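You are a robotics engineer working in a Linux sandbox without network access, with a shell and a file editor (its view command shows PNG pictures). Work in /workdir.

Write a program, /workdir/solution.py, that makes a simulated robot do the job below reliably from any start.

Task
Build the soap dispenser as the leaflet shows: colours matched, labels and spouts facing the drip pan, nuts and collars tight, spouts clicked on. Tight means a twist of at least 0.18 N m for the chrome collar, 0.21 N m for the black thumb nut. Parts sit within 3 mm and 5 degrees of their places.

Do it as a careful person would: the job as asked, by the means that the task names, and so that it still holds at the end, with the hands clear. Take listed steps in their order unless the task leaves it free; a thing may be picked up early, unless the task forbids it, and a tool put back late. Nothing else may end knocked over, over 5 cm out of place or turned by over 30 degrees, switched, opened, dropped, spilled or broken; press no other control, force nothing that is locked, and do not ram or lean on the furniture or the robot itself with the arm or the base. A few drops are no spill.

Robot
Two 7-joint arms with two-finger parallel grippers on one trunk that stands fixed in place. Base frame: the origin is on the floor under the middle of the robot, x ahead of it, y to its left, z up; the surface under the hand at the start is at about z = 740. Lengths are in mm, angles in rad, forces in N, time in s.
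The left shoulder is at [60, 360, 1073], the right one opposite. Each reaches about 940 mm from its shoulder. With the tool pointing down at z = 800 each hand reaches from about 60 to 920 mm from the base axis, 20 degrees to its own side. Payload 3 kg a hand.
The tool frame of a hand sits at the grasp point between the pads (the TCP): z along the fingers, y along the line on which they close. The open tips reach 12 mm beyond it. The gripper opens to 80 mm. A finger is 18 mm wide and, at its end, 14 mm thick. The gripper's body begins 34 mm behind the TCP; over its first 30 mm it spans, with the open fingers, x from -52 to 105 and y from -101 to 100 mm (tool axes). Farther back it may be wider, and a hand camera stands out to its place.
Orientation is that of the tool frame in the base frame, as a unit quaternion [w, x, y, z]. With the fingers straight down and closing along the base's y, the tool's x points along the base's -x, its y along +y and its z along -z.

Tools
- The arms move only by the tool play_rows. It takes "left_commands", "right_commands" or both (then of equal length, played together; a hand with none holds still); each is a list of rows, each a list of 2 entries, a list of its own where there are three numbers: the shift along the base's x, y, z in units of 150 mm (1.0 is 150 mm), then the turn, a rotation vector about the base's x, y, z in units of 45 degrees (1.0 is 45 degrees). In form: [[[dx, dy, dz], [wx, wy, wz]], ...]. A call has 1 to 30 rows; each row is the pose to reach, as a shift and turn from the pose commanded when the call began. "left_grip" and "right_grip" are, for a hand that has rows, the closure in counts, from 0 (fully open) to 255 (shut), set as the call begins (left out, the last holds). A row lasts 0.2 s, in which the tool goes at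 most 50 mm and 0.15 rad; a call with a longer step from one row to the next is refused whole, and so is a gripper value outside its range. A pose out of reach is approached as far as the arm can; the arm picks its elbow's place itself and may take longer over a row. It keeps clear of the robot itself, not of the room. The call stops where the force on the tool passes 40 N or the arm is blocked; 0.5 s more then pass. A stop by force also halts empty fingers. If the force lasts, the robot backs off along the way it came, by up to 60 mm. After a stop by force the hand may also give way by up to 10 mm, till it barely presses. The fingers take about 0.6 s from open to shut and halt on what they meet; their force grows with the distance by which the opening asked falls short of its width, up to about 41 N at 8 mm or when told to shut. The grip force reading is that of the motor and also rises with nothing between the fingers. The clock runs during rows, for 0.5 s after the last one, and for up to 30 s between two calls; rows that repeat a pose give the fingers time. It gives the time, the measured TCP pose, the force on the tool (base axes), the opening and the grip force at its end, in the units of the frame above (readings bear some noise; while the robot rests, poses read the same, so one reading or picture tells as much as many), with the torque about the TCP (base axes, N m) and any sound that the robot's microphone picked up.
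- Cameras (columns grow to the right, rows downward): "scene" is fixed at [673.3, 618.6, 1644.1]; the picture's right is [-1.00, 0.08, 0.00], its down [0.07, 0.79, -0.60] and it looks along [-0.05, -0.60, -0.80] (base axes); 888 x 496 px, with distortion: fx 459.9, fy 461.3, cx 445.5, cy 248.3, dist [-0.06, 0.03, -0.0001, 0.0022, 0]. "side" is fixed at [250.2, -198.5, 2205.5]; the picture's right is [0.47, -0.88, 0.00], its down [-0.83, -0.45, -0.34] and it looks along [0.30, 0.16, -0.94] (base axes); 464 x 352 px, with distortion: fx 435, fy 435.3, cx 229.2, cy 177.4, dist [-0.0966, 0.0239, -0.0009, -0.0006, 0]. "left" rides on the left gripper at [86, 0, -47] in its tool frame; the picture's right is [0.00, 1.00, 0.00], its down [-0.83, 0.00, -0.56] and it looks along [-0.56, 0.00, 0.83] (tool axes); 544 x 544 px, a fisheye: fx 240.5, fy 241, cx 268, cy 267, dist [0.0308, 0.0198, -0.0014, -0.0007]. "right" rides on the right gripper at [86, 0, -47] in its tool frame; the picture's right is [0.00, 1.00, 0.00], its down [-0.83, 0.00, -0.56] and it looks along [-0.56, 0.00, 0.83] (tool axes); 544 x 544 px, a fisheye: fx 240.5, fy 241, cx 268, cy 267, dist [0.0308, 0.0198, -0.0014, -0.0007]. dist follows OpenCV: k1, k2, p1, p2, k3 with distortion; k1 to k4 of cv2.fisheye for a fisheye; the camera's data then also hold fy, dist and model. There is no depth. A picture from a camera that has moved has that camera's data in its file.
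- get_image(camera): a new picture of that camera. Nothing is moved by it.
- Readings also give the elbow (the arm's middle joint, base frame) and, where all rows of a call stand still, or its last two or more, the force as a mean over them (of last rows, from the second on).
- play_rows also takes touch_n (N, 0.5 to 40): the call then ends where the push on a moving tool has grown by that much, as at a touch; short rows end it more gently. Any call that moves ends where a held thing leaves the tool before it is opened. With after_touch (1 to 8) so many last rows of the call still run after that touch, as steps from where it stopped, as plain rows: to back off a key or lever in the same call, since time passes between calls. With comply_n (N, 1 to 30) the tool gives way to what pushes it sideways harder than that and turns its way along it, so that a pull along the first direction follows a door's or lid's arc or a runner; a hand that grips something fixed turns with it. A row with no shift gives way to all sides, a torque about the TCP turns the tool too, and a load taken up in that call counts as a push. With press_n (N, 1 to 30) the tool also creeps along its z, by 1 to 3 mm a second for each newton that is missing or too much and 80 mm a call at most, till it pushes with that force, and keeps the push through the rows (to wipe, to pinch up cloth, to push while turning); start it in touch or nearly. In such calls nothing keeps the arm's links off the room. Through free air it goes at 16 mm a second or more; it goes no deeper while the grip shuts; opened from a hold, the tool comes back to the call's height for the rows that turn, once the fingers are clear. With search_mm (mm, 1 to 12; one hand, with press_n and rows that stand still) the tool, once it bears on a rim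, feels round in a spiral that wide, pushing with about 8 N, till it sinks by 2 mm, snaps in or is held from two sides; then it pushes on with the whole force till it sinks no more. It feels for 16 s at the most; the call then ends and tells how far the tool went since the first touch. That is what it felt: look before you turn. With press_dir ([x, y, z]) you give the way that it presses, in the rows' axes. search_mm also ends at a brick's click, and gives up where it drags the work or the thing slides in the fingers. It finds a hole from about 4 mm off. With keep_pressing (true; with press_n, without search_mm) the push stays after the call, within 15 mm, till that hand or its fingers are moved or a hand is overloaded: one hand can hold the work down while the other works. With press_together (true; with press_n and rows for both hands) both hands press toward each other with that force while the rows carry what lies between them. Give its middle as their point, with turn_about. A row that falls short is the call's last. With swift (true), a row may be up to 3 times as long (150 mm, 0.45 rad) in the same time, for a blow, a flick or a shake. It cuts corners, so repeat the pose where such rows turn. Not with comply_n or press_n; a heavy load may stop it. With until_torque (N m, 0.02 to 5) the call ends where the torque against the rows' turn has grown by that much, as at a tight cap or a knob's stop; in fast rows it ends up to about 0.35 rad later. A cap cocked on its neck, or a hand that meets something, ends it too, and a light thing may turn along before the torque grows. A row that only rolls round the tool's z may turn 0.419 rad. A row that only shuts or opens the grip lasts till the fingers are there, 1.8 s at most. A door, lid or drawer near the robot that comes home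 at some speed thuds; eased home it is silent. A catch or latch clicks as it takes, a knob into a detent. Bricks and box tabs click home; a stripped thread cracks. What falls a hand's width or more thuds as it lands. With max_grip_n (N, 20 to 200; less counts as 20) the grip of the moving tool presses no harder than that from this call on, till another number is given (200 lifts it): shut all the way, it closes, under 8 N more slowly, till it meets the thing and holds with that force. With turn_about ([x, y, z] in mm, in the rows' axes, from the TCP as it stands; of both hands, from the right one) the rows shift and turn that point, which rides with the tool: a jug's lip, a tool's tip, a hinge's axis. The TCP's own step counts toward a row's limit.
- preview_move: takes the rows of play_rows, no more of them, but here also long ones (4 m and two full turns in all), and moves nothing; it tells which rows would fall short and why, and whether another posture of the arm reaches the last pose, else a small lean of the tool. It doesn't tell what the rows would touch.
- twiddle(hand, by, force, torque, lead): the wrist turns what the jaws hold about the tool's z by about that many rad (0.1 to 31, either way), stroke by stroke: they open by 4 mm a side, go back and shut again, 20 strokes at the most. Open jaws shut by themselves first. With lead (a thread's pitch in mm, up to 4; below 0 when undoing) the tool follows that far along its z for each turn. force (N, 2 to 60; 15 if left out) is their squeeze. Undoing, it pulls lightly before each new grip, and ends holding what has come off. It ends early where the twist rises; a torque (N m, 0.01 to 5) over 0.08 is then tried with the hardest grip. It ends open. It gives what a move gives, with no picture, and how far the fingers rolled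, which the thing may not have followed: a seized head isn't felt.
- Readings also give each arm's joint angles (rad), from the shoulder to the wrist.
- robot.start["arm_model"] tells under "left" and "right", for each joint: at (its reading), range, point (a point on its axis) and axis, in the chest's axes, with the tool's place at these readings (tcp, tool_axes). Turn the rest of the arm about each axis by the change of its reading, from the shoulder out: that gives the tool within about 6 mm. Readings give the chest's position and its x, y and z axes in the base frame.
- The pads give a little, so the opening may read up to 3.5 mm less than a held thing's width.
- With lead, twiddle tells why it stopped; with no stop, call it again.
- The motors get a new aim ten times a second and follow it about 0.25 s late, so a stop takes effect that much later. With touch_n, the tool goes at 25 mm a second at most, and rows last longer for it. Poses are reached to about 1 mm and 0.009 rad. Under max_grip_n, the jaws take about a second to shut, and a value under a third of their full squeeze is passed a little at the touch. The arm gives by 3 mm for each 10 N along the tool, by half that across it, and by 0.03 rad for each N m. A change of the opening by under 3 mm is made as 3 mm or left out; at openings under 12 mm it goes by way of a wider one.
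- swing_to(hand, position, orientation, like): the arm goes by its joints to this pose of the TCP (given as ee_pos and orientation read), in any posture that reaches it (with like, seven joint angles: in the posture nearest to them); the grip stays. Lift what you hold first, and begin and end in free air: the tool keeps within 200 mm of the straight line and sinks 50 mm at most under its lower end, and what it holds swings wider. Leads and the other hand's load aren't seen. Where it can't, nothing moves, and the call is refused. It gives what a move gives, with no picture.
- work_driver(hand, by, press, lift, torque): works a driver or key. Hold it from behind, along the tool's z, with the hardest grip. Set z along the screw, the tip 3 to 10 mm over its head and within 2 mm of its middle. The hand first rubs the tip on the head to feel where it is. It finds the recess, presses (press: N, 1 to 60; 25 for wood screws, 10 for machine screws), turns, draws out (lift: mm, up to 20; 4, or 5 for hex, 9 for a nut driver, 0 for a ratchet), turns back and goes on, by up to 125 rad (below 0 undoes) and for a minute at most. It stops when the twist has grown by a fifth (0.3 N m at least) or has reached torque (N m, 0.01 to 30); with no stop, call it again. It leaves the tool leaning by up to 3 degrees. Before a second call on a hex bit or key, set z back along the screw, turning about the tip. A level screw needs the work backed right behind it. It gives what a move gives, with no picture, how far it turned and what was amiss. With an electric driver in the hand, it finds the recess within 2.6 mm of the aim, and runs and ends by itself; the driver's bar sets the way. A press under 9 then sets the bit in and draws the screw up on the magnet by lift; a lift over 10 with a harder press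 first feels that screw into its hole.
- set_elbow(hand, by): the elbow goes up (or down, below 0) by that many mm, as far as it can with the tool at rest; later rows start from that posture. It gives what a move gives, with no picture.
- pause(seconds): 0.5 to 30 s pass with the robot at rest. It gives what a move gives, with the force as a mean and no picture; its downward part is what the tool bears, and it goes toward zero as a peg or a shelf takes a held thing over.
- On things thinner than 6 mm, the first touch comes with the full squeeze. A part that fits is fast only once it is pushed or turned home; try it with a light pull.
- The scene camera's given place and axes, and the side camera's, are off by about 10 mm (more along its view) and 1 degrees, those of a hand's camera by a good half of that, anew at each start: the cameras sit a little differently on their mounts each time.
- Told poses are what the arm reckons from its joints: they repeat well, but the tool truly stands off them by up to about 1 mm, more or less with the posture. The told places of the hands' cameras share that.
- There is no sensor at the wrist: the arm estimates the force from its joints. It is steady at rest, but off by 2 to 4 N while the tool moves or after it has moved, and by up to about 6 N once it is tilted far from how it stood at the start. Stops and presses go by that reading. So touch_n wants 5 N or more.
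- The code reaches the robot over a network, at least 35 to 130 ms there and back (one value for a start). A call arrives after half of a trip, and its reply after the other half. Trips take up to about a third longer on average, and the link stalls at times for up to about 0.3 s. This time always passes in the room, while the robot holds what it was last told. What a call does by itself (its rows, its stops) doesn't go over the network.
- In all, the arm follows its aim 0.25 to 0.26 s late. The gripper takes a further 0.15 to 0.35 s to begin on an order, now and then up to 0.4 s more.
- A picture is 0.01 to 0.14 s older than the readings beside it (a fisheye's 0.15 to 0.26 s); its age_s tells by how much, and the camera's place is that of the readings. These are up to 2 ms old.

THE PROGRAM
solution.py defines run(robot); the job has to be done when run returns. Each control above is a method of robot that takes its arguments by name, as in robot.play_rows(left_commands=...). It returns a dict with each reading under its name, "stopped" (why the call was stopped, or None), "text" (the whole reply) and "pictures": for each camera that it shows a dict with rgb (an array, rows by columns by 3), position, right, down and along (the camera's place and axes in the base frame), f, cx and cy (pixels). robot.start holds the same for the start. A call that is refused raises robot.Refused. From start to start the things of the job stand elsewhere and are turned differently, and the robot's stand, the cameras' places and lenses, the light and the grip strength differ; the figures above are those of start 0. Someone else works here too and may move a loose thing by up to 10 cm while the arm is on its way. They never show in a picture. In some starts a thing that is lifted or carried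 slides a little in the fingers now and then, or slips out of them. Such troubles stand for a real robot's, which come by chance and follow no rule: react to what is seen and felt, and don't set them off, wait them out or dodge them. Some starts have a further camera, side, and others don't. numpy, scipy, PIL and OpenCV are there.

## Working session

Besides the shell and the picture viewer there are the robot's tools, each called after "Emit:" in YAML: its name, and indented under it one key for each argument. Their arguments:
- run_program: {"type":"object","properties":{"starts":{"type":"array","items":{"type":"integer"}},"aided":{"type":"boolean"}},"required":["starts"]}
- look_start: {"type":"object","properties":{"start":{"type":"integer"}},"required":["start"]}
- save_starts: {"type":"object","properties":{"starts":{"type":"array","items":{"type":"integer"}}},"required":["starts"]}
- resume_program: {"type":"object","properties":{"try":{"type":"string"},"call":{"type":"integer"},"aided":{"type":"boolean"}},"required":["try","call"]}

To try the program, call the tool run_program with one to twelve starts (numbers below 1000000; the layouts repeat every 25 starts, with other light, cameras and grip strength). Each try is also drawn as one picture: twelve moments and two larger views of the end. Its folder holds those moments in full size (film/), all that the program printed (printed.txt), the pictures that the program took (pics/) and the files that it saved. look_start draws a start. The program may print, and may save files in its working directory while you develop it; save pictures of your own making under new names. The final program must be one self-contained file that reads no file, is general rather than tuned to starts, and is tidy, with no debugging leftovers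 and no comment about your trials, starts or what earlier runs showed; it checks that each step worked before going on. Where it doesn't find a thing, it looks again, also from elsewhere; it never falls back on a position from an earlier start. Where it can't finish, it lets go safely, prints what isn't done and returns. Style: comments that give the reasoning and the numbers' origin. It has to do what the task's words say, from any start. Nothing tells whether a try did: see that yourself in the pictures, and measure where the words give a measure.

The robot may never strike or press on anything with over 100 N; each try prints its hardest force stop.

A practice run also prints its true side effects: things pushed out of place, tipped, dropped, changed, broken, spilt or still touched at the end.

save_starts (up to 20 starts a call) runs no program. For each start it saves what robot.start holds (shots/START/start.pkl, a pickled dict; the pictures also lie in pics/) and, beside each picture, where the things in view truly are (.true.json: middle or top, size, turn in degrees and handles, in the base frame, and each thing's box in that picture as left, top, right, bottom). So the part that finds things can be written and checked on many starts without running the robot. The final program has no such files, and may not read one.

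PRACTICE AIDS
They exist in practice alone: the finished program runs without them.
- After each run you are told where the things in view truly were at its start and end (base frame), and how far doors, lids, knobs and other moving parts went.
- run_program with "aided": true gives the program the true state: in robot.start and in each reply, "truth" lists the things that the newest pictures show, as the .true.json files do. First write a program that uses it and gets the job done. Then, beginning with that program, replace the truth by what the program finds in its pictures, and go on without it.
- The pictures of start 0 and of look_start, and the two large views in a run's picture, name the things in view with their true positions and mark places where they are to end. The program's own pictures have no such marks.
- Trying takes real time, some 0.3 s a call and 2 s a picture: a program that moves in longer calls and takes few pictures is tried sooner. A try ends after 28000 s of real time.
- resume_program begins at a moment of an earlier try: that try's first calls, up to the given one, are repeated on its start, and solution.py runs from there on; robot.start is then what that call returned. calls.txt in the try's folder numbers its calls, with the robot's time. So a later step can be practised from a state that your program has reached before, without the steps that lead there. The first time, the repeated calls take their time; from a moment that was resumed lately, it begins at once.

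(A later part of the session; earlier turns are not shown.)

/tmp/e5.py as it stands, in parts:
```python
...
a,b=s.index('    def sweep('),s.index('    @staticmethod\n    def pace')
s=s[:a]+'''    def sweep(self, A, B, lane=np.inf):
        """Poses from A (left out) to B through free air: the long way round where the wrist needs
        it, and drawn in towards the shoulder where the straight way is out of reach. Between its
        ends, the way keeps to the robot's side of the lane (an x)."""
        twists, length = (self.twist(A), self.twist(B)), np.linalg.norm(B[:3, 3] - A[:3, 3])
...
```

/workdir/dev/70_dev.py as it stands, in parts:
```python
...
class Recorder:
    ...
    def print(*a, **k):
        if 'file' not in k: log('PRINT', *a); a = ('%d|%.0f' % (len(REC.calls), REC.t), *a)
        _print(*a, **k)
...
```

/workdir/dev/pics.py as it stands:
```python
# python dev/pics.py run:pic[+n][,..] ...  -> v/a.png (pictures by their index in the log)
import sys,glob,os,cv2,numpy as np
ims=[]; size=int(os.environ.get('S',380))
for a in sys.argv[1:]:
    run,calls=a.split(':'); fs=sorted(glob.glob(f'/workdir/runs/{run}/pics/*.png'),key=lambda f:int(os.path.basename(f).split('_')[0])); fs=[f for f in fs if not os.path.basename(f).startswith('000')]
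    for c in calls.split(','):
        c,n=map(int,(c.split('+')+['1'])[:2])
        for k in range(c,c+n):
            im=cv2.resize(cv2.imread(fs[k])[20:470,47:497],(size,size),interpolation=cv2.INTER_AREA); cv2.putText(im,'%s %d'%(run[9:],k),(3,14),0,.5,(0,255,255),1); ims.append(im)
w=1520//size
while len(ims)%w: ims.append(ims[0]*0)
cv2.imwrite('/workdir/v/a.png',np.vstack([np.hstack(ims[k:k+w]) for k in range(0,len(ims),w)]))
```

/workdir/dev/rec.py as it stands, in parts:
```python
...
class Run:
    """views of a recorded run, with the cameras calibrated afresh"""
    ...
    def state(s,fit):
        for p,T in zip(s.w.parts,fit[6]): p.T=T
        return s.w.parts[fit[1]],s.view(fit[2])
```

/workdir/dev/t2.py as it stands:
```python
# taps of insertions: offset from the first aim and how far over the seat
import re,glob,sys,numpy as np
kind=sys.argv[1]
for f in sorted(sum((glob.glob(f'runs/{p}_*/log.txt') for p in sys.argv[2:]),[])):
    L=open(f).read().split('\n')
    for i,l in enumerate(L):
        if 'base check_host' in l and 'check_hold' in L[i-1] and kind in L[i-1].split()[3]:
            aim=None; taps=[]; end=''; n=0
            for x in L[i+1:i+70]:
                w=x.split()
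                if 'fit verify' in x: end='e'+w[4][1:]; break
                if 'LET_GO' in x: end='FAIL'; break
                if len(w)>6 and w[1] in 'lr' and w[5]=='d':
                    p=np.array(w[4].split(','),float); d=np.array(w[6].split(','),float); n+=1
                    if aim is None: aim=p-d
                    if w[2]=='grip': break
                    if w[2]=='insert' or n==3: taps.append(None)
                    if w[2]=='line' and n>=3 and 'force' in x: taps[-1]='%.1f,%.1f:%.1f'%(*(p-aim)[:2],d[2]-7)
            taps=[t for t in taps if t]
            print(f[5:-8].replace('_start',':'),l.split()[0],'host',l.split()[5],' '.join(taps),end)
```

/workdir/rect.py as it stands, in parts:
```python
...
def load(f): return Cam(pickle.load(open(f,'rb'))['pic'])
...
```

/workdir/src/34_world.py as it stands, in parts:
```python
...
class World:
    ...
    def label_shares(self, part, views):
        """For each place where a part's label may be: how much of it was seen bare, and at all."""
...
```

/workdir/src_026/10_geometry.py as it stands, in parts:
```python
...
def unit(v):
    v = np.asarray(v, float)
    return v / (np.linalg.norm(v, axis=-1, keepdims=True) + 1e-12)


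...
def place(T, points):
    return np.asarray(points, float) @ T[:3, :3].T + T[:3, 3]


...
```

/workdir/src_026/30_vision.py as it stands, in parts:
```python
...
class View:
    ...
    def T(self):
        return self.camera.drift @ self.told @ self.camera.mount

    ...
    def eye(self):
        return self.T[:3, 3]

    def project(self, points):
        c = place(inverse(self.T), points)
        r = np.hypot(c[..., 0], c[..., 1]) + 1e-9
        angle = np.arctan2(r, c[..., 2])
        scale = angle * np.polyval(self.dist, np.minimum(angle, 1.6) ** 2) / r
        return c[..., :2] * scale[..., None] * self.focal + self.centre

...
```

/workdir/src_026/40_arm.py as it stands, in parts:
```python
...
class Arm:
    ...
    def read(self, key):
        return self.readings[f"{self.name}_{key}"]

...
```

Emit:
run_program:
  starts: [218,219,220,221,222,223,224,227,226]

```text
start 218: the program ran to its end; ended at 1633 s after 826 calls; force stops 0; side effects: none; picture: runs/028_start218/film.png
truly, at the start (base frame, mm): white drip pan middle [607.0, -160.0, 755.0], turned 75.0 degrees; steel grid middle [649.0, -387.0, 758.0], turned 179.0 degrees; green flask middle [796.0, 158.0, 803.0], turned 14.0 degrees; green name tile middle [628.0, 235.0, 762.0], turned -90.0 degrees; white pump middle [858.0, -340.0, 812.0], turned -90.0 degrees; orange flask middle [885.0, 237.0, 803.0], turned -173.0 degrees; orange name tile middle [628.0, 95.0, 762.0], turned -90.0 degrees; white pump middle [858.0, -395.0, 812.0], turned -90.0 degrees; purple flask middle [882.0, 94.0, 803.0], turned 51.0 degrees; purple name tile middle [628.0, 165.0, 762.0], turned -90.0 degrees; white pump middle [858.0, -450.0, 812.0], turned -90.0 degrees; steel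 locking bar middle [871.0, -110.0, 762.0], turned -90.0 degrees; chrome collar middle [700.0, 276.0, 757.0], turned 108.0 degrees; green spout middle [651.0, -486.0, 759.0], turned -90.0 degrees; chrome collar middle [762.0, 286.0, 755.0], turned 88.0 degrees; orange spout middle [750.0, -325.0, 759.0], turned -90.0 degrees
truly, at the end (base frame, mm): white drip pan middle [714.0, -110.0, 767.0], turned 89.0 degrees; steel grid middle [714.0, -110.0, 774.0], turned -90.0 degrees; green flask middle [784.0, -38.0, 815.0], turned -92.0 degrees; green name tile middle [749.0, -37.0, 774.0], turned -91.0 degrees; white pump middle [785.0, -38.0, 841.0], turned -66.0 degrees; orange flask middle [783.0, -110.0, 815.0], turned -92.0 degrees; orange name tile middle [749.0, -109.0, 774.0], turned -91.0 degrees; white pump middle [783.0, -110.0, 841.0], turned -75.0 degrees; purple flask middle [782.0, -182.0, 815.0], turned -91.0 degrees; purple name tile middle [748.0, -181.0, 774.0], turned -90.0 degrees; white pump middle [783.0, -181.0, 841.0], turned -66.0 degrees; steel locking bar middle [784.0, -109.0, 853.0], turned 89.0 degrees; chrome collar middle [782.0, -182.0, 868.0], turned 66.0 degrees; green spout middle [761.0, -37.0, 903.0], turned -92.0 degrees; chrome collar middle [783.0, -110.0, 868.0], turned -37.0 degrees; orange spout middle [760.0, -110.0, 903.0], turned -91.0 degrees
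156|326 orange tile: its label is not in front
826|1633 The dispenser is built.
t 1633 calls 826 pics 150 wall 3070 cpu 168 MB 384

start 219: the program ran to its end; ended at 1585 s after 826 calls; force stops 0; side effects: none; picture: runs/028_start219/film.png
truly, at the start (base frame, mm): white drip pan middle [623.0, -160.0, 755.0], turned -90.0 degrees; steel grid middle [613.0, -374.0, 758.0], turned 67.0 degrees; green flask middle [698.0, 165.0, 803.0], turned 39.0 degrees; green name tile middle [628.0, 185.0, 762.0], turned -90.0 degrees; white pump middle [858.0, -390.0, 812.0], turned -90.0 degrees; orange flask middle [697.0, 73.0, 803.0], turned 98.0 degrees; orange name tile middle [628.0, 45.0, 762.0], turned -90.0 degrees; white pump middle [858.0, -445.0, 812.0], turned -90.0 degrees; purple flask middle [802.0, 38.0, 803.0], turned -33.0 degrees; purple name tile middle [628.0, 115.0, 762.0], turned -90.0 degrees; white pump middle [858.0, -500.0, 812.0], turned -90.0 degrees; steel locking bar middle [871.0, -160.0, 762.0], turned -90.0 degrees; chrome collar middle [619.0, 255.0, 749.0], turned 153.0 degrees; green spout middle [782.0, -533.0, 759.0], turned -126.0 degrees; chrome collar middle [830.0, 183.0, 757.0], turned 44.0 degrees; orange spout middle [714.0, -356.0, 759.0], turned -132.0 degrees
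truly, at the end (base frame, mm): white drip pan middle [714.0, -158.0, 767.0], turned -91.0 degrees; steel grid middle [713.0, -157.0, 774.0], turned 89.0 degrees; green flask middle [784.0, -88.0, 815.0], turned -92.0 degrees; green name tile middle [750.0, -87.0, 774.0], turned -92.0 degrees; white pump middle [784.0, -87.0, 841.0], turned -79.0 degrees; orange flask middle [783.0, -159.0, 815.0], turned -91.0 degrees; orange name tile middle [748.0, -159.0, 774.0], turned -91.0 degrees; white pump middle [782.0, -160.0, 841.0], turned -66.0 degrees; purple flask middle [782.0, -232.0, 815.0], turned -92.0 degrees; purple name tile middle [747.0, -231.0, 774.0], turned -91.0 degrees; white pump middle [781.0, -232.0, 841.0], turned -64.0 degrees; steel locking bar middle [783.0, -159.0, 853.0], turned -92.0 degrees; chrome collar middle [784.0, -88.0, 868.0], turned 78.0 degrees; green spout middle [761.0, -88.0, 903.0], turned -90.0 degrees; chrome collar middle [783.0, -159.0, 868.0], turned -69.0 degrees; orange spout middle [760.0, -159.0, 903.0], turned -91.0 degrees
826|1585 The dispenser is built.
t 1585 calls 826 pics 126 wall 3028 cpu 143 MB 389

start 220: the program ran to its end; ended at 1352 s after 703 calls; force stops 2, the hardest at 40 N; side effects: none; picture: runs/028_start220/film.png
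truly, at the start (base frame, mm): white drip pan middle [623.0, 40.0, 755.0], turned -90.0 degrees; steel grid middle [628.0, -220.0, 758.0], turned -90.0 degrees; green flask middle [853.0, 320.0, 803.0], turned -90.0 degrees; green name tile middle [628.0, 385.0, 762.0], turned -90.0 degrees; white pump middle [858.0, -190.0, 812.0], turned -90.0 degrees; orange flask middle [880.0, 387.0, 803.0], turned 110.0 degrees; orange name tile middle [628.0, 245.0, 762.0], turned -90.0 degrees; white pump middle [858.0, -245.0, 812.0], turned -90.0 degrees; purple flask middle [853.0, 245.0, 803.0], turned -90.0 degrees; purple name tile middle [628.0, 315.0, 762.0], turned -90.0 degrees; white pump middle [858.0, -300.0, 812.0], turned -90.0 degrees; steel locking bar middle [871.0, 40.0, 762.0], turned -90.0 degrees; chrome collar middle [778.0, 302.0, 757.0], turned -16.0 degrees; green spout middle [676.0, -371.0, 751.0], turned 168.0 degrees; chrome collar middle [708.0, 406.0, 757.0], turned -30.0 degrees; orange spout middle [752.0, -169.0, 759.0], turned 70.0 degrees
truly, at the end (base frame, mm): white drip pan middle [713.0, 39.0, 767.0], turned -90.0 degrees; steel grid middle [714.0, 40.0, 774.0], turned -90.0 degrees; green flask middle [783.0, 112.0, 815.0], turned -91.0 degrees; green name tile middle [748.0, 112.0, 774.0], turned -90.0 degrees; white pump middle [782.0, 112.0, 841.0], turned -79.0 degrees; orange flask middle [783.0, 40.0, 815.0], turned -90.0 degrees; orange name tile middle [748.0, 40.0, 774.0], turned -90.0 degrees; white pump middle [783.0, 39.0, 841.0], turned -70.0 degrees; purple flask middle [783.0, -32.0, 815.0], turned -91.0 degrees; purple name tile middle [748.0, -32.0, 774.0], turned -89.0 degrees; white pump middle [783.0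, -33.0, 841.0], turned -68.0 degrees; steel locking bar middle [783.0, 40.0, 853.0], turned -90.0 degrees; chrome collar middle [783.0, 40.0, 868.0], turned -49.0 degrees; green spout middle [760.0, 111.0, 903.0], turned -89.0 degrees; chrome collar middle [783.0, 112.0, 868.0], turned -67.0 degrees; orange spout middle [760.0, 40.0, 903.0], turned -90.0 degrees
225|468 orange flask: it slipped out of the fingers
703|1352 The dispenser is built.
t 1352 calls 703 pics 126 wall 2536 cpu 149 MB 389

start 221: the program ran to its end; ended at 1763 s after 903 calls; force stops 0; side effects: none; picture: runs/028_start221/film.png
truly, at the start (base frame, mm): white drip pan middle [623.0, -60.0, 755.0], turned -90.0 degrees; steel grid middle [647.0, -311.0, 758.0], turned 87.0 degrees; green flask middle [886.0, 196.0, 803.0], turned -61.0 degrees; green name tile middle [628.0, 285.0, 762.0], turned -90.0 degrees; white pump middle [858.0, -290.0, 812.0], turned -90.0 degrees; orange flask middle [853.0, 295.0, 803.0], turned -90.0 degrees; orange name tile middle [628.0, 145.0, 762.0], turned -90.0 degrees; white pump middle [858.0, -345.0, 812.0], turned -90.0 degrees; purple flask middle [941.0, 279.0, 799.0], turned 151.0 degrees; purple name tile middle [628.0, 215.0, 762.0], turned -90.0 degrees; white pump middle [858.0, -400.0, 812.0], turned -90.0 degrees; steel locking bar middle [871.0, -60.0, 762.0], turned -90.0 degrees; chrome collar middle [746.0, 341.0, 754.0], turned -118.0 degrees; green spout middle [760.0, -513.0, 751.0], turned 68.0 degrees; chrome collar middle [751.0, 237.0, 757.0], turned 122.0 degrees; orange spout middle [856.0, -242.0, 759.0], turned 104.0 degrees
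truly, at the end (base frame, mm): white drip pan middle [714.0, -60.0, 767.0], turned -91.0 degrees; steel grid middle [714.0, -59.0, 774.0], turned 89.0 degrees; green flask middle [784.0, 11.0, 815.0], turned -91.0 degrees; green name tile middle [749.0, 11.0, 774.0], turned -90.0 degrees; white pump middle [784.0, 11.0, 841.0], turned -72.0 degrees; orange flask middle [782.0, -61.0, 815.0], turned -91.0 degrees; orange name tile middle [748.0, -61.0, 774.0], turned -91.0 degrees; white pump middle [782.0, -61.0, 841.0], turned 178.0 degrees; purple flask middle [782.0, -133.0, 815.0], turned -92.0 degrees; purple name tile middle [747.0, -133.0, 774.0], turned -91.0 degrees; white pump middle [782.0, -133.0, 841.0], turned -70.0 degrees; steel locking bar middle [783.0, -61.0, 853.0], turned 89.0 degrees; chrome collar middle [784.0, 11.0, 868.0], turned 150.0 degrees; green spout middle [761.0, 10.0, 903.0], turned -88.0 degrees; chrome collar middle [782.0, -133.0, 868.0], turned 86.0 degrees; orange spout middle [759.0, -61.0, 903.0], turned -91.0 degrees
220|454 orange flask: it slipped out of the fingers
503|971 pump: it slipped out of the fingers
799|1544 green spout: it does not go in
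903|1763 The dispenser is built.
t 1763 calls 903 pics 177 wall 3239 cpu 183 MB 389

start 222: the program ran to its end; ended at 2044 s after 998 calls; force stops 0; side effects: none; picture: runs/028_start222/film.png
truly, at the start (base frame, mm): white drip pan middle [623.0, 40.0, 755.0], turned -90.0 degrees; steel grid middle [635.0, -318.0, 758.0], turned -76.0 degrees; green flask middle [853.0, 320.0, 803.0], turned -90.0 degrees; green name tile middle [628.0, 385.0, 762.0], turned -90.0 degrees; white pump middle [858.0, -190.0, 812.0], turned -90.0 degrees; orange flask middle [801.0, 406.0, 803.0], turned -130.0 degrees; orange name tile middle [628.0, 245.0, 762.0], turned -90.0 degrees; white pump middle [858.0, -245.0, 812.0], turned -90.0 degrees; purple flask middle [853.0, 245.0, 803.0], turned -90.0 degrees; purple name tile middle [628.0, 315.0, 762.0], turned -90.0 degrees; white pump middle [858.0, -300.0, 812.0], turned -90.0 degrees; steel locking bar middle [871.0, 40.0, 762.0], turned -90.0 degrees; chrome collar middle [773.0, 250.0, 757.0], turned -90.0 degrees; green spout middle [739.0, -374.0, 751.0], turned 31.0 degrees; chrome collar middle [760.0, 312.0, 757.0], turned 52.0 degrees; orange spout middle [717.0, -183.0, 759.0], turned 96.0 degrees
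truly, at the end (base frame, mm): white drip pan middle [714.0, 40.0, 767.0], turned -90.0 degrees; steel grid middle [714.0, 40.0, 774.0], turned 90.0 degrees; green flask middle [784.0, 112.0, 815.0], turned -90.0 degrees; green name tile middle [749.0, 111.0, 774.0], turned -91.0 degrees; white pump middle [783.0, 111.0, 841.0], turned -70.0 degrees; orange flask middle [784.0, 39.0, 815.0], turned -91.0 degrees; orange name tile middle [749.0, 40.0, 774.0], turned -90.0 degrees; white pump middle [784.0, 39.0, 841.0], turned -67.0 degrees; purple flask middle [783.0, -33.0, 815.0], turned -91.0 degrees; purple name tile middle [749.0, -32.0, 774.0], turned -90.0 degrees; white pump middle [783.0, -33.0, 841.0], turned -68.0 degrees; steel locking bar middle [785.0, 40.0, 853.0], turned -90.0 degrees; chrome collar middle [783.0, -33.0, 868.0], turned -90.0 degrees; green spout middle [761.0, 112.0, 903.0], turned -91.0 degrees; chrome collar middle [784.0, 112.0, 868.0], turned 37.0 degrees; orange spout middle [761.0, 40.0, 903.0], turned -91.0 degrees
186|394 green flask: it slipped out of the fingers
834|1677 green spout: it slipped out of the fingers
881|1781 green spout: it does not go in
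941|1913 orange spout: it does not go in
998|2044 The dispenser is built.
t 2044 calls 998 pics 190 wall 3674 cpu 221 MB 389

start 223: the program ran to its end; ended at 1797 s after 887 calls; force stops 0; side effects: none; picture: runs/028_start223/film.png
truly, at the start (base frame, mm): white drip pan middle [623.0, -60.0, 755.0], turned -90.0 degrees; steel grid middle [606.0, -421.0, 758.0], turned -107.0 degrees; green flask middle [853.0, 220.0, 803.0], turned -90.0 degrees; green name tile middle [628.0, 285.0, 762.0], turned -90.0 degrees; white pump middle [858.0, -290.0, 812.0], turned -90.0 degrees; orange flask middle [885.0, 316.0, 803.0], turned -113.0 degrees; orange name tile middle [628.0, 145.0, 762.0], turned -90.0 degrees; white pump middle [858.0, -345.0, 812.0], turned -90.0 degrees; purple flask middle [958.0, 236.0, 795.0], turned 14.0 degrees; purple name tile middle [628.0, 215.0, 762.0], turned -90.0 degrees; white pump middle [858.0, -400.0, 812.0], turned -90.0 degrees; steel locking bar middle [871.0, -60.0, 762.0], turned -90.0 degrees; chrome collar middle [773.0, 150.0, 757.0], turned -90.0 degrees; green spout middle [719.0, -454.0, 759.0], turned 6.0 degrees; chrome collar middle [671.0, 299.0, 757.0], turned -117.0 degrees; orange spout middle [708.0, -257.0, 759.0], turned -151.0 degrees
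truly, at the end (base frame, mm): white drip pan middle [716.0, -61.0, 767.0], turned -91.0 degrees; steel grid middle [716.0, -61.0, 774.0], turned -90.0 degrees; green flask middle [786.0, 10.0, 815.0], turned -91.0 degrees; green name tile middle [751.0, 10.0, 774.0], turned -90.0 degrees; white pump middle [787.0, 10.0, 841.0], turned -68.0 degrees; orange flask middle [785.0, -62.0, 815.0], turned -91.0 degrees; orange name tile middle [750.0, -61.0, 774.0], turned -91.0 degrees; white pump middle [785.0, -61.0, 841.0], turned -64.0 degrees; purple flask middle [784.0, -134.0, 815.0], turned -92.0 degrees; purple name tile middle [750.0, -133.0, 774.0], turned -91.0 degrees; white pump middle [783.0, -133.0, 841.0], turned -56.0 degrees; steel locking bar middle [786.0, -62.0, 853.0], turned 89.0 degrees; chrome collar middle [784.0, -134.0, 868.0], turned -116.0 degrees; green spout middle [763.0, 10.0, 903.0], turned -91.0 degrees; chrome collar middle [786.0, 10.0, 868.0], turned -149.0 degrees; orange spout middle [762.0, -61.0, 903.0], turned -91.0 degrees
51|111 pan: it slipped out of the fingers
646|1317 collar: it slipped out of the fingers
887|1797 The dispenser is built.
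t 1797 calls 887 pics 162 wall 3503 cpu 177 MB 389

start 224: the program ran to its end; ended at 1541 s after 783 calls; force stops 0; side effects: none; picture: runs/028_start224/film.png
truly, at the start (base frame, mm): white drip pan middle [589.0, -59.0, 755.0], turned 89.0 degrees; steel grid middle [674.0, -347.0, 758.0], turned 158.0 degrees; green flask middle [705.0, 310.0, 803.0], turned 34.0 degrees; green name tile middle [628.0, 335.0, 762.0], turned -90.0 degrees; white pump middle [858.0, -240.0, 812.0], turned -90.0 degrees; orange flask middle [853.0, 345.0, 803.0], turned -90.0 degrees; orange name tile middle [628.0, 195.0, 762.0], turned -90.0 degrees; white pump middle [858.0, -295.0, 812.0], turned -90.0 degrees; purple flask middle [870.0, 184.0, 803.0], turned -165.0 degrees; purple name tile middle [628.0, 265.0, 762.0], turned -90.0 degrees; white pump middle [858.0, -350.0, 812.0], turned -90.0 degrees; steel locking bar middle [871.0, -10.0, 762.0], turned -90.0 degrees; chrome collar middle [773.0, 200.0, 757.0], turned -90.0 degrees; green spout middle [797.0, -415.0, 759.0], turned -1.0 degrees; chrome collar middle [792.0, 312.0, 757.0], turned -82.0 degrees; orange spout middle [789.0, -218.0, 759.0], turned -3.0 degrees
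truly, at the end (base frame, mm): white drip pan middle [714.0, -11.0, 767.0], turned 90.0 degrees; steel grid middle [714.0, -11.0, 774.0], turned -90.0 degrees; green flask middle [783.0, 61.0, 815.0], turned -91.0 degrees; green name tile middle [749.0, 61.0, 774.0], turned -90.0 degrees; white pump middle [783.0, 61.0, 841.0], turned -72.0 degrees; orange flask middle [784.0, -11.0, 815.0], turned -91.0 degrees; orange name tile middle [749.0, -11.0, 774.0], turned -89.0 degrees; white pump middle [783.0, -12.0, 841.0], turned -69.0 degrees; purple flask middle [783.0, -83.0, 815.0], turned -91.0 degrees; purple name tile middle [749.0, -83.0, 774.0], turned -89.0 degrees; white pump middle [783.0, -83.0, 841.0], turned -75.0 degrees; steel locking bar middle [784.0, -11.0, 853.0], turned 90.0 degrees; chrome collar middle [783.0, -83.0, 868.0], turned -98.0 degrees; green spout middle [760.0, 62.0, 903.0], turned -91.0 degrees; chrome collar middle [783.0, 61.0, 868.0], turned -143.0 degrees; orange spout middle [761.0, -11.0, 903.0], turned -91.0 degrees
63|134 pan: it is caught on the rim
783|1541 The dispenser is built.
t 1541 calls 783 pics 146 wall 2787 cpu 155 MB 389

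start 227: the program ran to its end; ended at 1460 s after 722 calls; force stops 0; side effects: none; picture: runs/028_start227/film.png
truly, at the start (base frame, mm): white drip pan middle [600.0, -23.0, 755.0], turned -101.0 degrees; steel grid middle [665.0, -323.0, 758.0], turned 82.0 degrees; green flask middle [855.0, 186.0, 803.0], turned 128.0 degrees; green name tile middle [628.0, 285.0, 762.0], turned -90.0 degrees; white pump middle [858.0, -290.0, 812.0], turned -90.0 degrees; orange flask middle [800.0, 312.0, 803.0], turned 163.0 degrees; orange name tile middle [628.0, 145.0, 762.0], turned -90.0 degrees; white pump middle [858.0, -345.0, 812.0], turned -90.0 degrees; purple flask middle [958.0, 297.0, 795.0], turned -84.0 degrees; purple name tile middle [628.0, 215.0, 762.0], turned -90.0 degrees; white pump middle [858.0, -400.0, 812.0], turned -90.0 degrees; steel locking bar middle [871.0, -60.0, 762.0], turned -90.0 degrees; chrome collar middle [773.0, 150.0, 757.0], turned -90.0 degrees; green spout middle [771.0, -359.0, 759.0], turned 38.0 degrees; chrome collar middle [692.0, 169.0, 757.0], turned -31.0 degrees; orange spout middle [750.0, -275.0, 759.0], turned -90.0 degrees
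truly, at the end (base frame, mm): white drip pan middle [714.0, -62.0, 767.0], turned -90.0 degrees; steel grid middle [715.0, -62.0, 774.0], turned 90.0 degrees; green flask middle [784.0, 10.0, 815.0], turned -91.0 degrees; green name tile middle [749.0, 10.0, 774.0], turned -90.0 degrees; white pump middle [784.0, 10.0, 841.0], turned -68.0 degrees; orange flask middle [783.0, -62.0, 815.0], turned -91.0 degrees; orange name tile middle [749.0, -62.0, 774.0], turned -89.0 degrees; white pump middle [783.0, -62.0, 841.0], turned -47.0 degrees; purple flask middle [783.0, -133.0, 815.0], turned -90.0 degrees; purple name tile middle [749.0, -133.0, 774.0], turned -91.0 degrees; white pump middle [783.0, -133.0, 841.0], turned -69.0 degrees; steel locking bar middle [784.0, -62.0, 853.0], turned 90.0 degrees; chrome collar middle [783.0, -133.0, 868.0], turned -107.0 degrees; green spout middle [761.0, 10.0, 903.0], turned -90.0 degrees; chrome collar middle [783.0, -62.0, 868.0], turned -61.0 degrees; orange spout middle [760.0, -62.0, 903.0], turned -89.0 degrees
722|1460 The dispenser is built.
t 1460 calls 722 pics 126 wall 2758 cpu 149 MB 389

start 226: the program ran to its end; ended at 1393 s after 715 calls; force stops 0; side effects: none; picture: runs/028_start226/film.png
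truly, at the start (base frame, mm): white drip pan middle [623.0, -60.0, 755.0], turned -90.0 degrees; steel grid middle [611.0, -406.0, 758.0], turned 62.0 degrees; green flask middle [853.0, 220.0, 803.0], turned -90.0 degrees; green name tile middle [628.0, 285.0, 762.0], turned -90.0 degrees; white pump middle [858.0, -290.0, 812.0], turned -90.0 degrees; orange flask middle [718.0, 363.0, 795.0], turned -176.0 degrees; orange name tile middle [628.0, 145.0, 762.0], turned -90.0 degrees; white pump middle [858.0, -345.0, 812.0], turned -90.0 degrees; purple flask middle [794.0, 146.0, 803.0], turned -68.0 degrees; purple name tile middle [628.0, 215.0, 762.0], turned -90.0 degrees; white pump middle [858.0, -400.0, 812.0], turned -90.0 degrees; steel locking bar middle [871.0, -60.0, 762.0], turned -90.0 degrees; chrome collar middle [780.0, 347.0, 749.0], turned -42.0 degrees; green spout middle [755.0, -390.0, 759.0], turned -7.0 degrees; chrome collar middle [849.0, 309.0, 757.0], turned -115.0 degrees; orange spout middle [723.0, -260.0, 759.0], turned -87.0 degrees
truly, at the end (base frame, mm): white drip pan middle [715.0, -60.0, 767.0], turned -90.0 degrees; steel grid middle [715.0, -59.0, 774.0], turned 90.0 degrees; green flask middle [784.0, 11.0, 815.0], turned -90.0 degrees; green name tile middle [749.0, 12.0, 774.0], turned -90.0 degrees; white pump middle [785.0, 12.0, 841.0], turned -66.0 degrees; orange flask middle [784.0, -60.0, 815.0], turned -91.0 degrees; orange name tile middle [749.0, -60.0, 774.0], turned -90.0 degrees; white pump middle [784.0, -61.0, 841.0], turned -84.0 degrees; purple flask middle [784.0, -132.0, 815.0], turned -91.0 degrees; purple name tile middle [749.0, -132.0, 774.0], turned -90.0 degrees; white pump middle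 [784.0, -133.0, 841.0], turned -84.0 degrees; steel locking bar middle [784.0, -60.0, 853.0], turned 90.0 degrees; chrome collar middle [784.0, 11.0, 868.0], turned -175.0 degrees; green spout middle [761.0, 12.0, 903.0], turned -91.0 degrees; chrome collar middle [784.0, -60.0, 868.0], turned 144.0 degrees; orange spout middle [761.0, -60.0, 903.0], turned -90.0 degrees
715|1392 The dispenser is built.
t 1392 calls 715 pics 126 wall 2591 cpu 139 MB 389
```

```bash
cd /workdir && python dev/t2.py spout 028 | awk 'NF>5' | cut -c1-260; python dev/t2.py tile 028 | awk 'NF>5' | cut -c1-200; python dev/t2.py flask 028 | awk 'NF>5' | cut -c1-200; python dev/t2.py pan 028 | awk 'NF>5' | cut -c1-200; python dev/t2.py grid 028 | awk 'NF>5' | cut -c1-200; grep -n -B3 -A3 "passed\|40 N\|too high" runs/028_start220/log.txt | cut -c1-220 | head -30
```

```text
028:219 749|1410 host 0.2,0.7 0.3,0.6:9.2 -0.3,0.2:0.9 
028:219 801|1531 host -0.5,-0.3 0.8,-0.2:9.2 -1.0,0.3:1.0 
028:221 777|1496 host 0.6,1.5 0.6,0.1:1.2 FAIL
028:221 818|1594 host 0.9,1.2 0.6,0.3:10.2 -0.8,-0.3:1.4 
028:222 854|1724 host -0.4,0.1 -0.3,-0.8:10.4 -1.4,0.2:2.1 FAIL
028:222 917|1866 host 0.6,0.2 0.6,-0.5:1.5 FAIL
028:223 794|1610 host -0.9,0.5 -0.1,0.5:9.7 -0.7,-0.2:10.7 -0.7,-0.6:10.8 0.3,-0.9:11.0 1.1,-0.5:10.8 0.5,1.6:0.7 
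028:224 716|1398 host -0.3,0.1 0.1,-0.6:7.7 -1.0,-0.8:1.0 
028:218 114|249 host -0.2,0.1 -0.1,0.8:6.9 -0.5,-0.4:-0.7 
028:219 172|322 host -1.0,-0.8 1.1,0.1:7.4 -2.0,-0.1:7.5 0.0,-1.1:7.3 1.1,-0.7:7.5 1.0,-0.3:7.6 0.9,0.9:7.4 -0.8,0.9:7.6 -2.8,-1.0:7.6 0.2,-1.8:-0.2 
028:219 226|413 host -0.8,-1.0 0.6,-0.3:8.2 -1.1,0.4:8.3 -0.6,-0.9:8.1 0.3,-1.5:7.8 0.8,0.8:8.2 0.9,1.2:8.1 -0.2,0.4:8.1 -2.8,-1.3:8.3 0.6,-2.1:0.1 
028:220 106|232 host -0.2,0.5 0.1,-1.1:8.9 -0.5,0.1:1.0 
028:220 136|294 host 0.0,-0.7 0.1,0.0:8.6 -0.1,0.0:1.9 
028:222 364|738 host 0.4,-0.0 -0.2,0.4:6.3 -0.2,-0.8:6.4 -1.3,-0.8:6.5 1.5,-0.5:-1.4 
028:223 152|326 host -0.1,0.6 0.3,-0.8:8.5 -0.5,0.3:0.8 
028:227 157|339 host -0.3,0.4 0.3,0.7:6.6 -1.1,0.3:7.8 -0.3,-1.7:7.7 1.0,-1.1:7.8 1.0,-0.1:-0.2 
028:227 209|448 host 0.3,-0.3 -0.3,-0.1:13.6 -0.6,0.4:13.7 -1.5,-2.0:19.8 0.1,-0.5:0.1 
028:219 88|176 host 1.0,-1.1 0.3,-0.6:9.3 1.4,0.2:8.9 0.3,1.7:9.3 -0.5,2.0:9.0 -0.8,-0.3:8.8 -0.6,-1.6:4.7 0.3,-1.4:4.8 1.5,1.9:3.4 0.0,2.1:3.3 -1.4,1.8:-1.0 
028:221 87|188 host -0.3,-0.3 0.6,0.1:9.2 -0.3,0.1:0.0 
10-13|18     l travel 9 725.0,360.2,969.5 d 0.0,0.2,-0.5 a0.4 F -1.2,1.6,1.5 Mz-0.02 j1.346 q0.2,0.5,-0.2,-0.2 g79.9/0  
11-15|23     l travel 22 745.1,359.6,975.2 d 0.1,-0.4,0.2 a0.2 F -0.1,-1.2,1.1 Mz-0.05 j-1.463 q-0.3,0.5,0.3,-0.2 g79.9/0  
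12-17|25     l travel 7 665.3,160.1,935.5 d 0.3,0.1,0.5 a0.3 F 0.2,0.1,-0.3 Mz-0.17 j-1.552 q-0.3,0.5,0.6,0.3 g79.9/0  
13:19|26 ELBOW left 0.59>0.40 None
14-20|29     l travel 11 674.8,249.5,944.9 d -0.2,-0.5,-0.1 a0.2 F -0.3,-0.1,-1.3 Mz0.00 j-1.880 q0.1,0.4,0.2,-0.5 g79.9/0  
15-22|32     l travel 8 754.7,220.0,985.2 d -0.3,0.0,0.2 a0.3 F -1.3,-0.5,2.0 Mz-0.02 j-2.808 q-0.1,0.6,0.4,-0.3 g79.9/0  
16-24|33 ELBOW left 0.41>0.41 None
--
283-182|382   fit check_hold bar e0.28 d -3.5,0.0,-5.1 r 0.1,7.5,-0.2  pic 55
284-182|382   fit check_hold bar e0.30 d -4.4,0.0,-3.3 r 0.1,8.1,-0.1  pic 55
285-183|383     l line 1 624.4,-148.8,784.6 d 0.2,0.2,-0.1 a0.2 F 0.7,-0.4,0.8 Mz0.24 j-2.025 q0.8,0.9,-0.1,-0.4 g44.4/34  
286:184|385     l line 6 625.6,-148.6,763.5 d 1.4,0.4,7.8 a0.2 F -0.9,0.9,0.9 Mz0.08 j-2.016 q0.8,1.0,-0.1,-0.4 g44.4/34 6 (left hand): the force on the tool passed its limit at 40  
287-185|386     l grip 1 625.2,-149.5,763.7 d -0.4,-0.9,0.2 a0.2 F -0.8,0.5,1.9 Mz0.21 j-2.014 q0.8,1.0,-0.1,-0.4 g58.5/0  
288-186|388     l line 6 625.0,-148.8,829.0 d -0.2,0.7,0.3 a0.2 F 1.4,0.3,3.0 Mz0.00 j-2.042 q0.8,0.9,-0.0,-0.4 g58.5/0  
289-186|388 PLAN gflask 853.1,320.5,803.6 t0  left lean 0>0 w48/64 final cost 0.7
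--
415-269|552   fit approach bar e0.63 d -0.0,0.1,0.0 r -0.0,-0.0,0.1  pic 74
416-270|553     l line 1 627.9,-185.9,817.3 d 0.2,-0.5,-0.3 a0.1 F 0.6,0.7,0.3 Mz0.13 j-0.730 q0.7,1.1,0.2,-0.2 g56.2/0  
417-271|557     l line 12 627.3,-185.7,761.2 d -0.4,-0.2,0.6 a0.1 F 1.4,-1.7,3.8 Mz0.06 j-0.735 q0.7,1.3,0.2,-0.2 g56.2/0  
418:272|558     l grip 1 627.2,-185.4,761.2 d -0.1,0.3,0.0 a0.1 F 1.6,-1.2,2.3 Mz-0.13 j-0.731 q0.7,1.3,0.2,-0.2 g48.1/0 1 (left hand): the force on the tool passed its limit at 40  
419-273|559     l grip 1 627.1,-185.6,761.3 d -0.1,-0.2,0.1 a0.0 F 1.7,-1.5,2.5 Mz-0.10 j-0.731 q0.7,1.3,0.2,-0.2 g41.4/34  
420-274|560     l line 1 627.5,-185.4,775.2 d 0.4,0.2,-1.1 a0.1 F -0.1,-2.0,0.6 Mz0.03 j-0.731 q0.7,1.2,0.2,-0.2 g41.4/33  
421-275|564     l travel 10 782.9,40.0,904.0 d 0.2,-0.5,1.8 a0.1 F -0.6,-1.6,-0.9 Mz-0.03 j-1.091 q0.3,1.0,0.2,-0.2 g41.4/34  
```

```bash
cd /workdir && grep -n "otile" runs/028_start218/log.txt | grep -v "LABEL otile 0.0,0.0,0.0,0.0,0.0,0.0,0.0,0.0" | cut -c1-150 | head -40; grep -n -A2 "PRINT orange tile" runs/028_start218/log.txt | cut -c1-150
```

```text
35:45|65   fit begin otile e0.73 d -0.6,0.1,-0.1 r -0.0,0.0,-0.1  pic 17
207:129|273 LOOK_FOR_LABEL otile
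209:131|278 LABEL otile ok
212:131|278 PLAN otile 627.2,95.0,761.9 t0  right lean 21>21 w44/56 final cost 4.4
214:133|282   fit approach otile e0.78 d 0.0,-0.2,0.0 r -0.0,-0.0,-0.2  pic 42
220:139|291   fit check_hold otile e0.64 d 0.6,-0.1,0.6 r -0.1,-0.4,-0.0  pic 43
221:139|291   fit check_hold otile e0.11 d 0.4,-0.1,0.6 r -0.1,-0.3,0.0  pic 43
222:139|291   fit check_hold otile e0.10 d 0.4,-0.1,0.0 r -0.0,-0.2,-0.0  pic 43
223:139|291   fit check_hold otile e0.10 d 0.3,-0.1,-1.0 r -0.0,-0.2,-0.0  pic 43
224:139|291   fit check_hold otile e0.07 d 0.1,-0.0,-1.2 r -0.0,-0.1,0.0  pic 43
231:145|298   fit verify otile e0.72 d 0.7,-0.2,0.1 r -0.0,0.0,0.3  pic 44
239:156|326   fit verify otile e0.79 d 1.2,-0.0,0.1 r 0.0,0.0,0.6  pic 47
240:156|326   label otile 2.7,9.9,0.0,0.0,0.0,0.0,0.0,0.0
241:156|326   label otile 2.7,9.9,0.0,0.0,0.0,0.0,0.0,0.0
260:171|353 SEARCH review 5s otile 749.1,-110.1,774.3 t0 e0.70 
264:171|353 INSPECT otile
270:180|380 SEARCH inspect 3s otile 749.1,-110.3,774.3 t0 e0.78 
271:180|380 LABEL otile ok
1121:825|1626   fit confirm otile e0.77 d 0.0,0.1,0.1 r -0.0,-0.0,-0.5  pic 149
242:156|326 PRINT orange tile: its label is not in front
243-156|326 LET_GO 
244-156|326 REVIEW 
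```

```bash
cd /workdir && grep -h "  label .tile" runs/02[678]_*/log.txt | awk '{split($4,a,","); if (a[2]>0.08) printf "%.2f\n", a[1]/a[2]}' | sort -n | uniq -c | tr '\n' ';'; echo; grep -h "  label .flask" runs/02[678]_*/log.txt | awk '{split($4,a,","); if (a[2]>0.08) printf "%.2f\n", a[1]/a[2]}' | sort -n | uniq -c | tr '\n' ';'; S=500 python dev/pics.py 028_start218:45+3
```

```text
     86 0.00;     16 0.01;      7 0.02;      4 0.03;      6 0.04;      3 0.05;      2 0.06;      6 0.08;      2 0.13;      2 0.14;      2 0.15;      2 0.16;      2 0.17;      2 0.24;      2 0.25;      2 0.26;      2 0.27;
      2 0.09;      8 0.10;      6 0.11;     41 0.12;     21 0.13;     22 0.14;     18 0.15;      3 0.16;      4 0.17;
```

View /workdir/v/a.png

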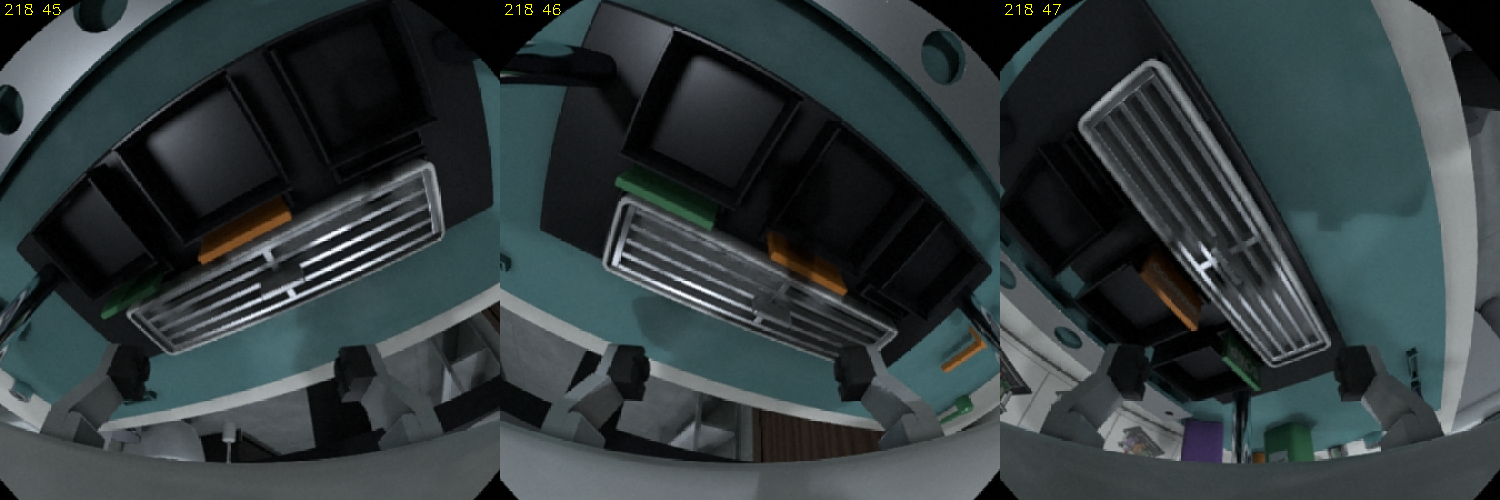

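```bash
cd /workdir && cat > dev/l1.py <<'EOF'
exec(open('/workdir/dev/rec.py').read())
import sys
out=[]
for run in sys.argv[1:]:
    R=Run(run); w=R.w
    for f in R.fits:
        if f[0]=='verify' and w.parts[f[1]].kind.name=='tile':
            part,view=R.state(f); part.T=f[4]
            for n in range(f[2]-2,f[2]+1):
                v=R.view(n)
                if v.eye[2]<0: continue
                sh=w.label_shares(part,[v])
                for k in (0,1):
                    face=part.T@part.kind.likes[k]; pts=place(face,part.kind.label); s=v.eye-pts.mean((0,1))
                    if sh[k,1]>0 and np.linalg.norm(s)<250: out.append((k,-face[:3,0]@unit(s),sh[k,0]/sh[k,1],sh[k,1]))
            R.cache.clear()
pickle.dump(out,open('/tmp/l1_%s.pkl'%sys.argv[1],'wb'))
EOF
(python dev/l1.py 028_start218 028_start219 028_start220 028_start221 028_start222 027_start209 & python dev/l1.py 028_start223 028_start224 028_start226 028_start227 027_start210 027_start211; wait) 2>&1 | tail -5; python - <<'EOF'
import pickle,glob,numpy as np
o=np.array(sum((pickle.load(open(f,'rb')) for f in glob.glob('/tmp/l1_*.pkl')),[]))
for k in (0,1):
    for lo in np.arange(0.1,0.9,0.1):
        s=o[(o[:,0]==k)&(o[:,1]>=lo)&(o[:,1]<lo+.1)]
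        if len(s): print(k,'%.1f'%lo,len(s),np.percentile(s[:,2],[0,10,50,90,100]).round(2),np.median(s[:,3]).round(1))
EOF
```

```text
0 0.3 3 [0.01 0.02 0.06 0.13 0.15] 0.9
0 0.4 3 [0.   0.   0.   0.03 0.04] 1.1
0 0.5 10 [0.   0.01 0.02 0.15 0.28] 1.2
0 0.6 13 [0.   0.   0.   0.05 0.24] 1.6
0 0.7 35 [0.   0.   0.   0.03 0.11] 1.7
0 0.8 32 [0.   0.   0.03 0.18 0.69] 2.9
1 0.2 4 [0.1  0.12 0.35 0.7  0.77] 1.0
```

```bash
cd /workdir && cat > dev/l2.py <<'EOF'
exec(open('/workdir/dev/rec.py').read())
import sys
tiles=[]
for run in sys.argv[1:]:
    R=Run(run); w=R.w
    for f in R.fits:
        if f[0]=='verify' and w.parts[f[1]].kind.name=='tile':
            part,view=R.state(f); part.T=f[4]
            for n in range(f[2]-2,f[2]+1):
                v=R.view(n); sh=w.label_shares(part,[v])
                pts=place(part.T,part.kind.label); s=v.eye-pts.mean((0,1))
                if sh[0,1]>0 and sh[0,0]/sh[0,1]>0.13 and np.linalg.norm(s)<250:
                    uv=v.project(pts); c=uv.mean((0,1)).astype(int); im=np.ascontiguousarray(v.image).astype(np.uint8)
                    k=5; crop=cv2.resize(cv2.getRectSubPix(im,(76,76),tuple(map(float,c))),None,fx=k,fy=k,interpolation=cv2.INTER_CUBIC)[...,::-1].copy()
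                    for p in uv[1,::4]: cv2.circle(crop,tuple(((p-c+38)*k).astype(int).tolist()),1,(255,0,0),-1)
                    cv2.putText(crop,'%s %d sq%.2f sh%.2f w%.1f'%(run[9:],n,-part.T[:3,0]@unit(s),sh[0,0]/sh[0,1],sh[0,1]),(3,14),0,.5,(0,255,255),1); tiles.append(crop)
            R.cache.clear()
while len(tiles)%4: tiles.append(tiles[0]*0)
cv2.imwrite('v/b.png',np.vstack([np.hstack(tiles[k:k+4]) for k in range(0,len(tiles),4)][:3]))
EOF
python dev/l2.py 028_start218 028_start219 028_start220 028_start221 028_start222 027_start209 028_start223 028_start224 028_start226 028_start227 027_start210 027_start211 2>&1 | tail -3
```

```text
(no output)
```

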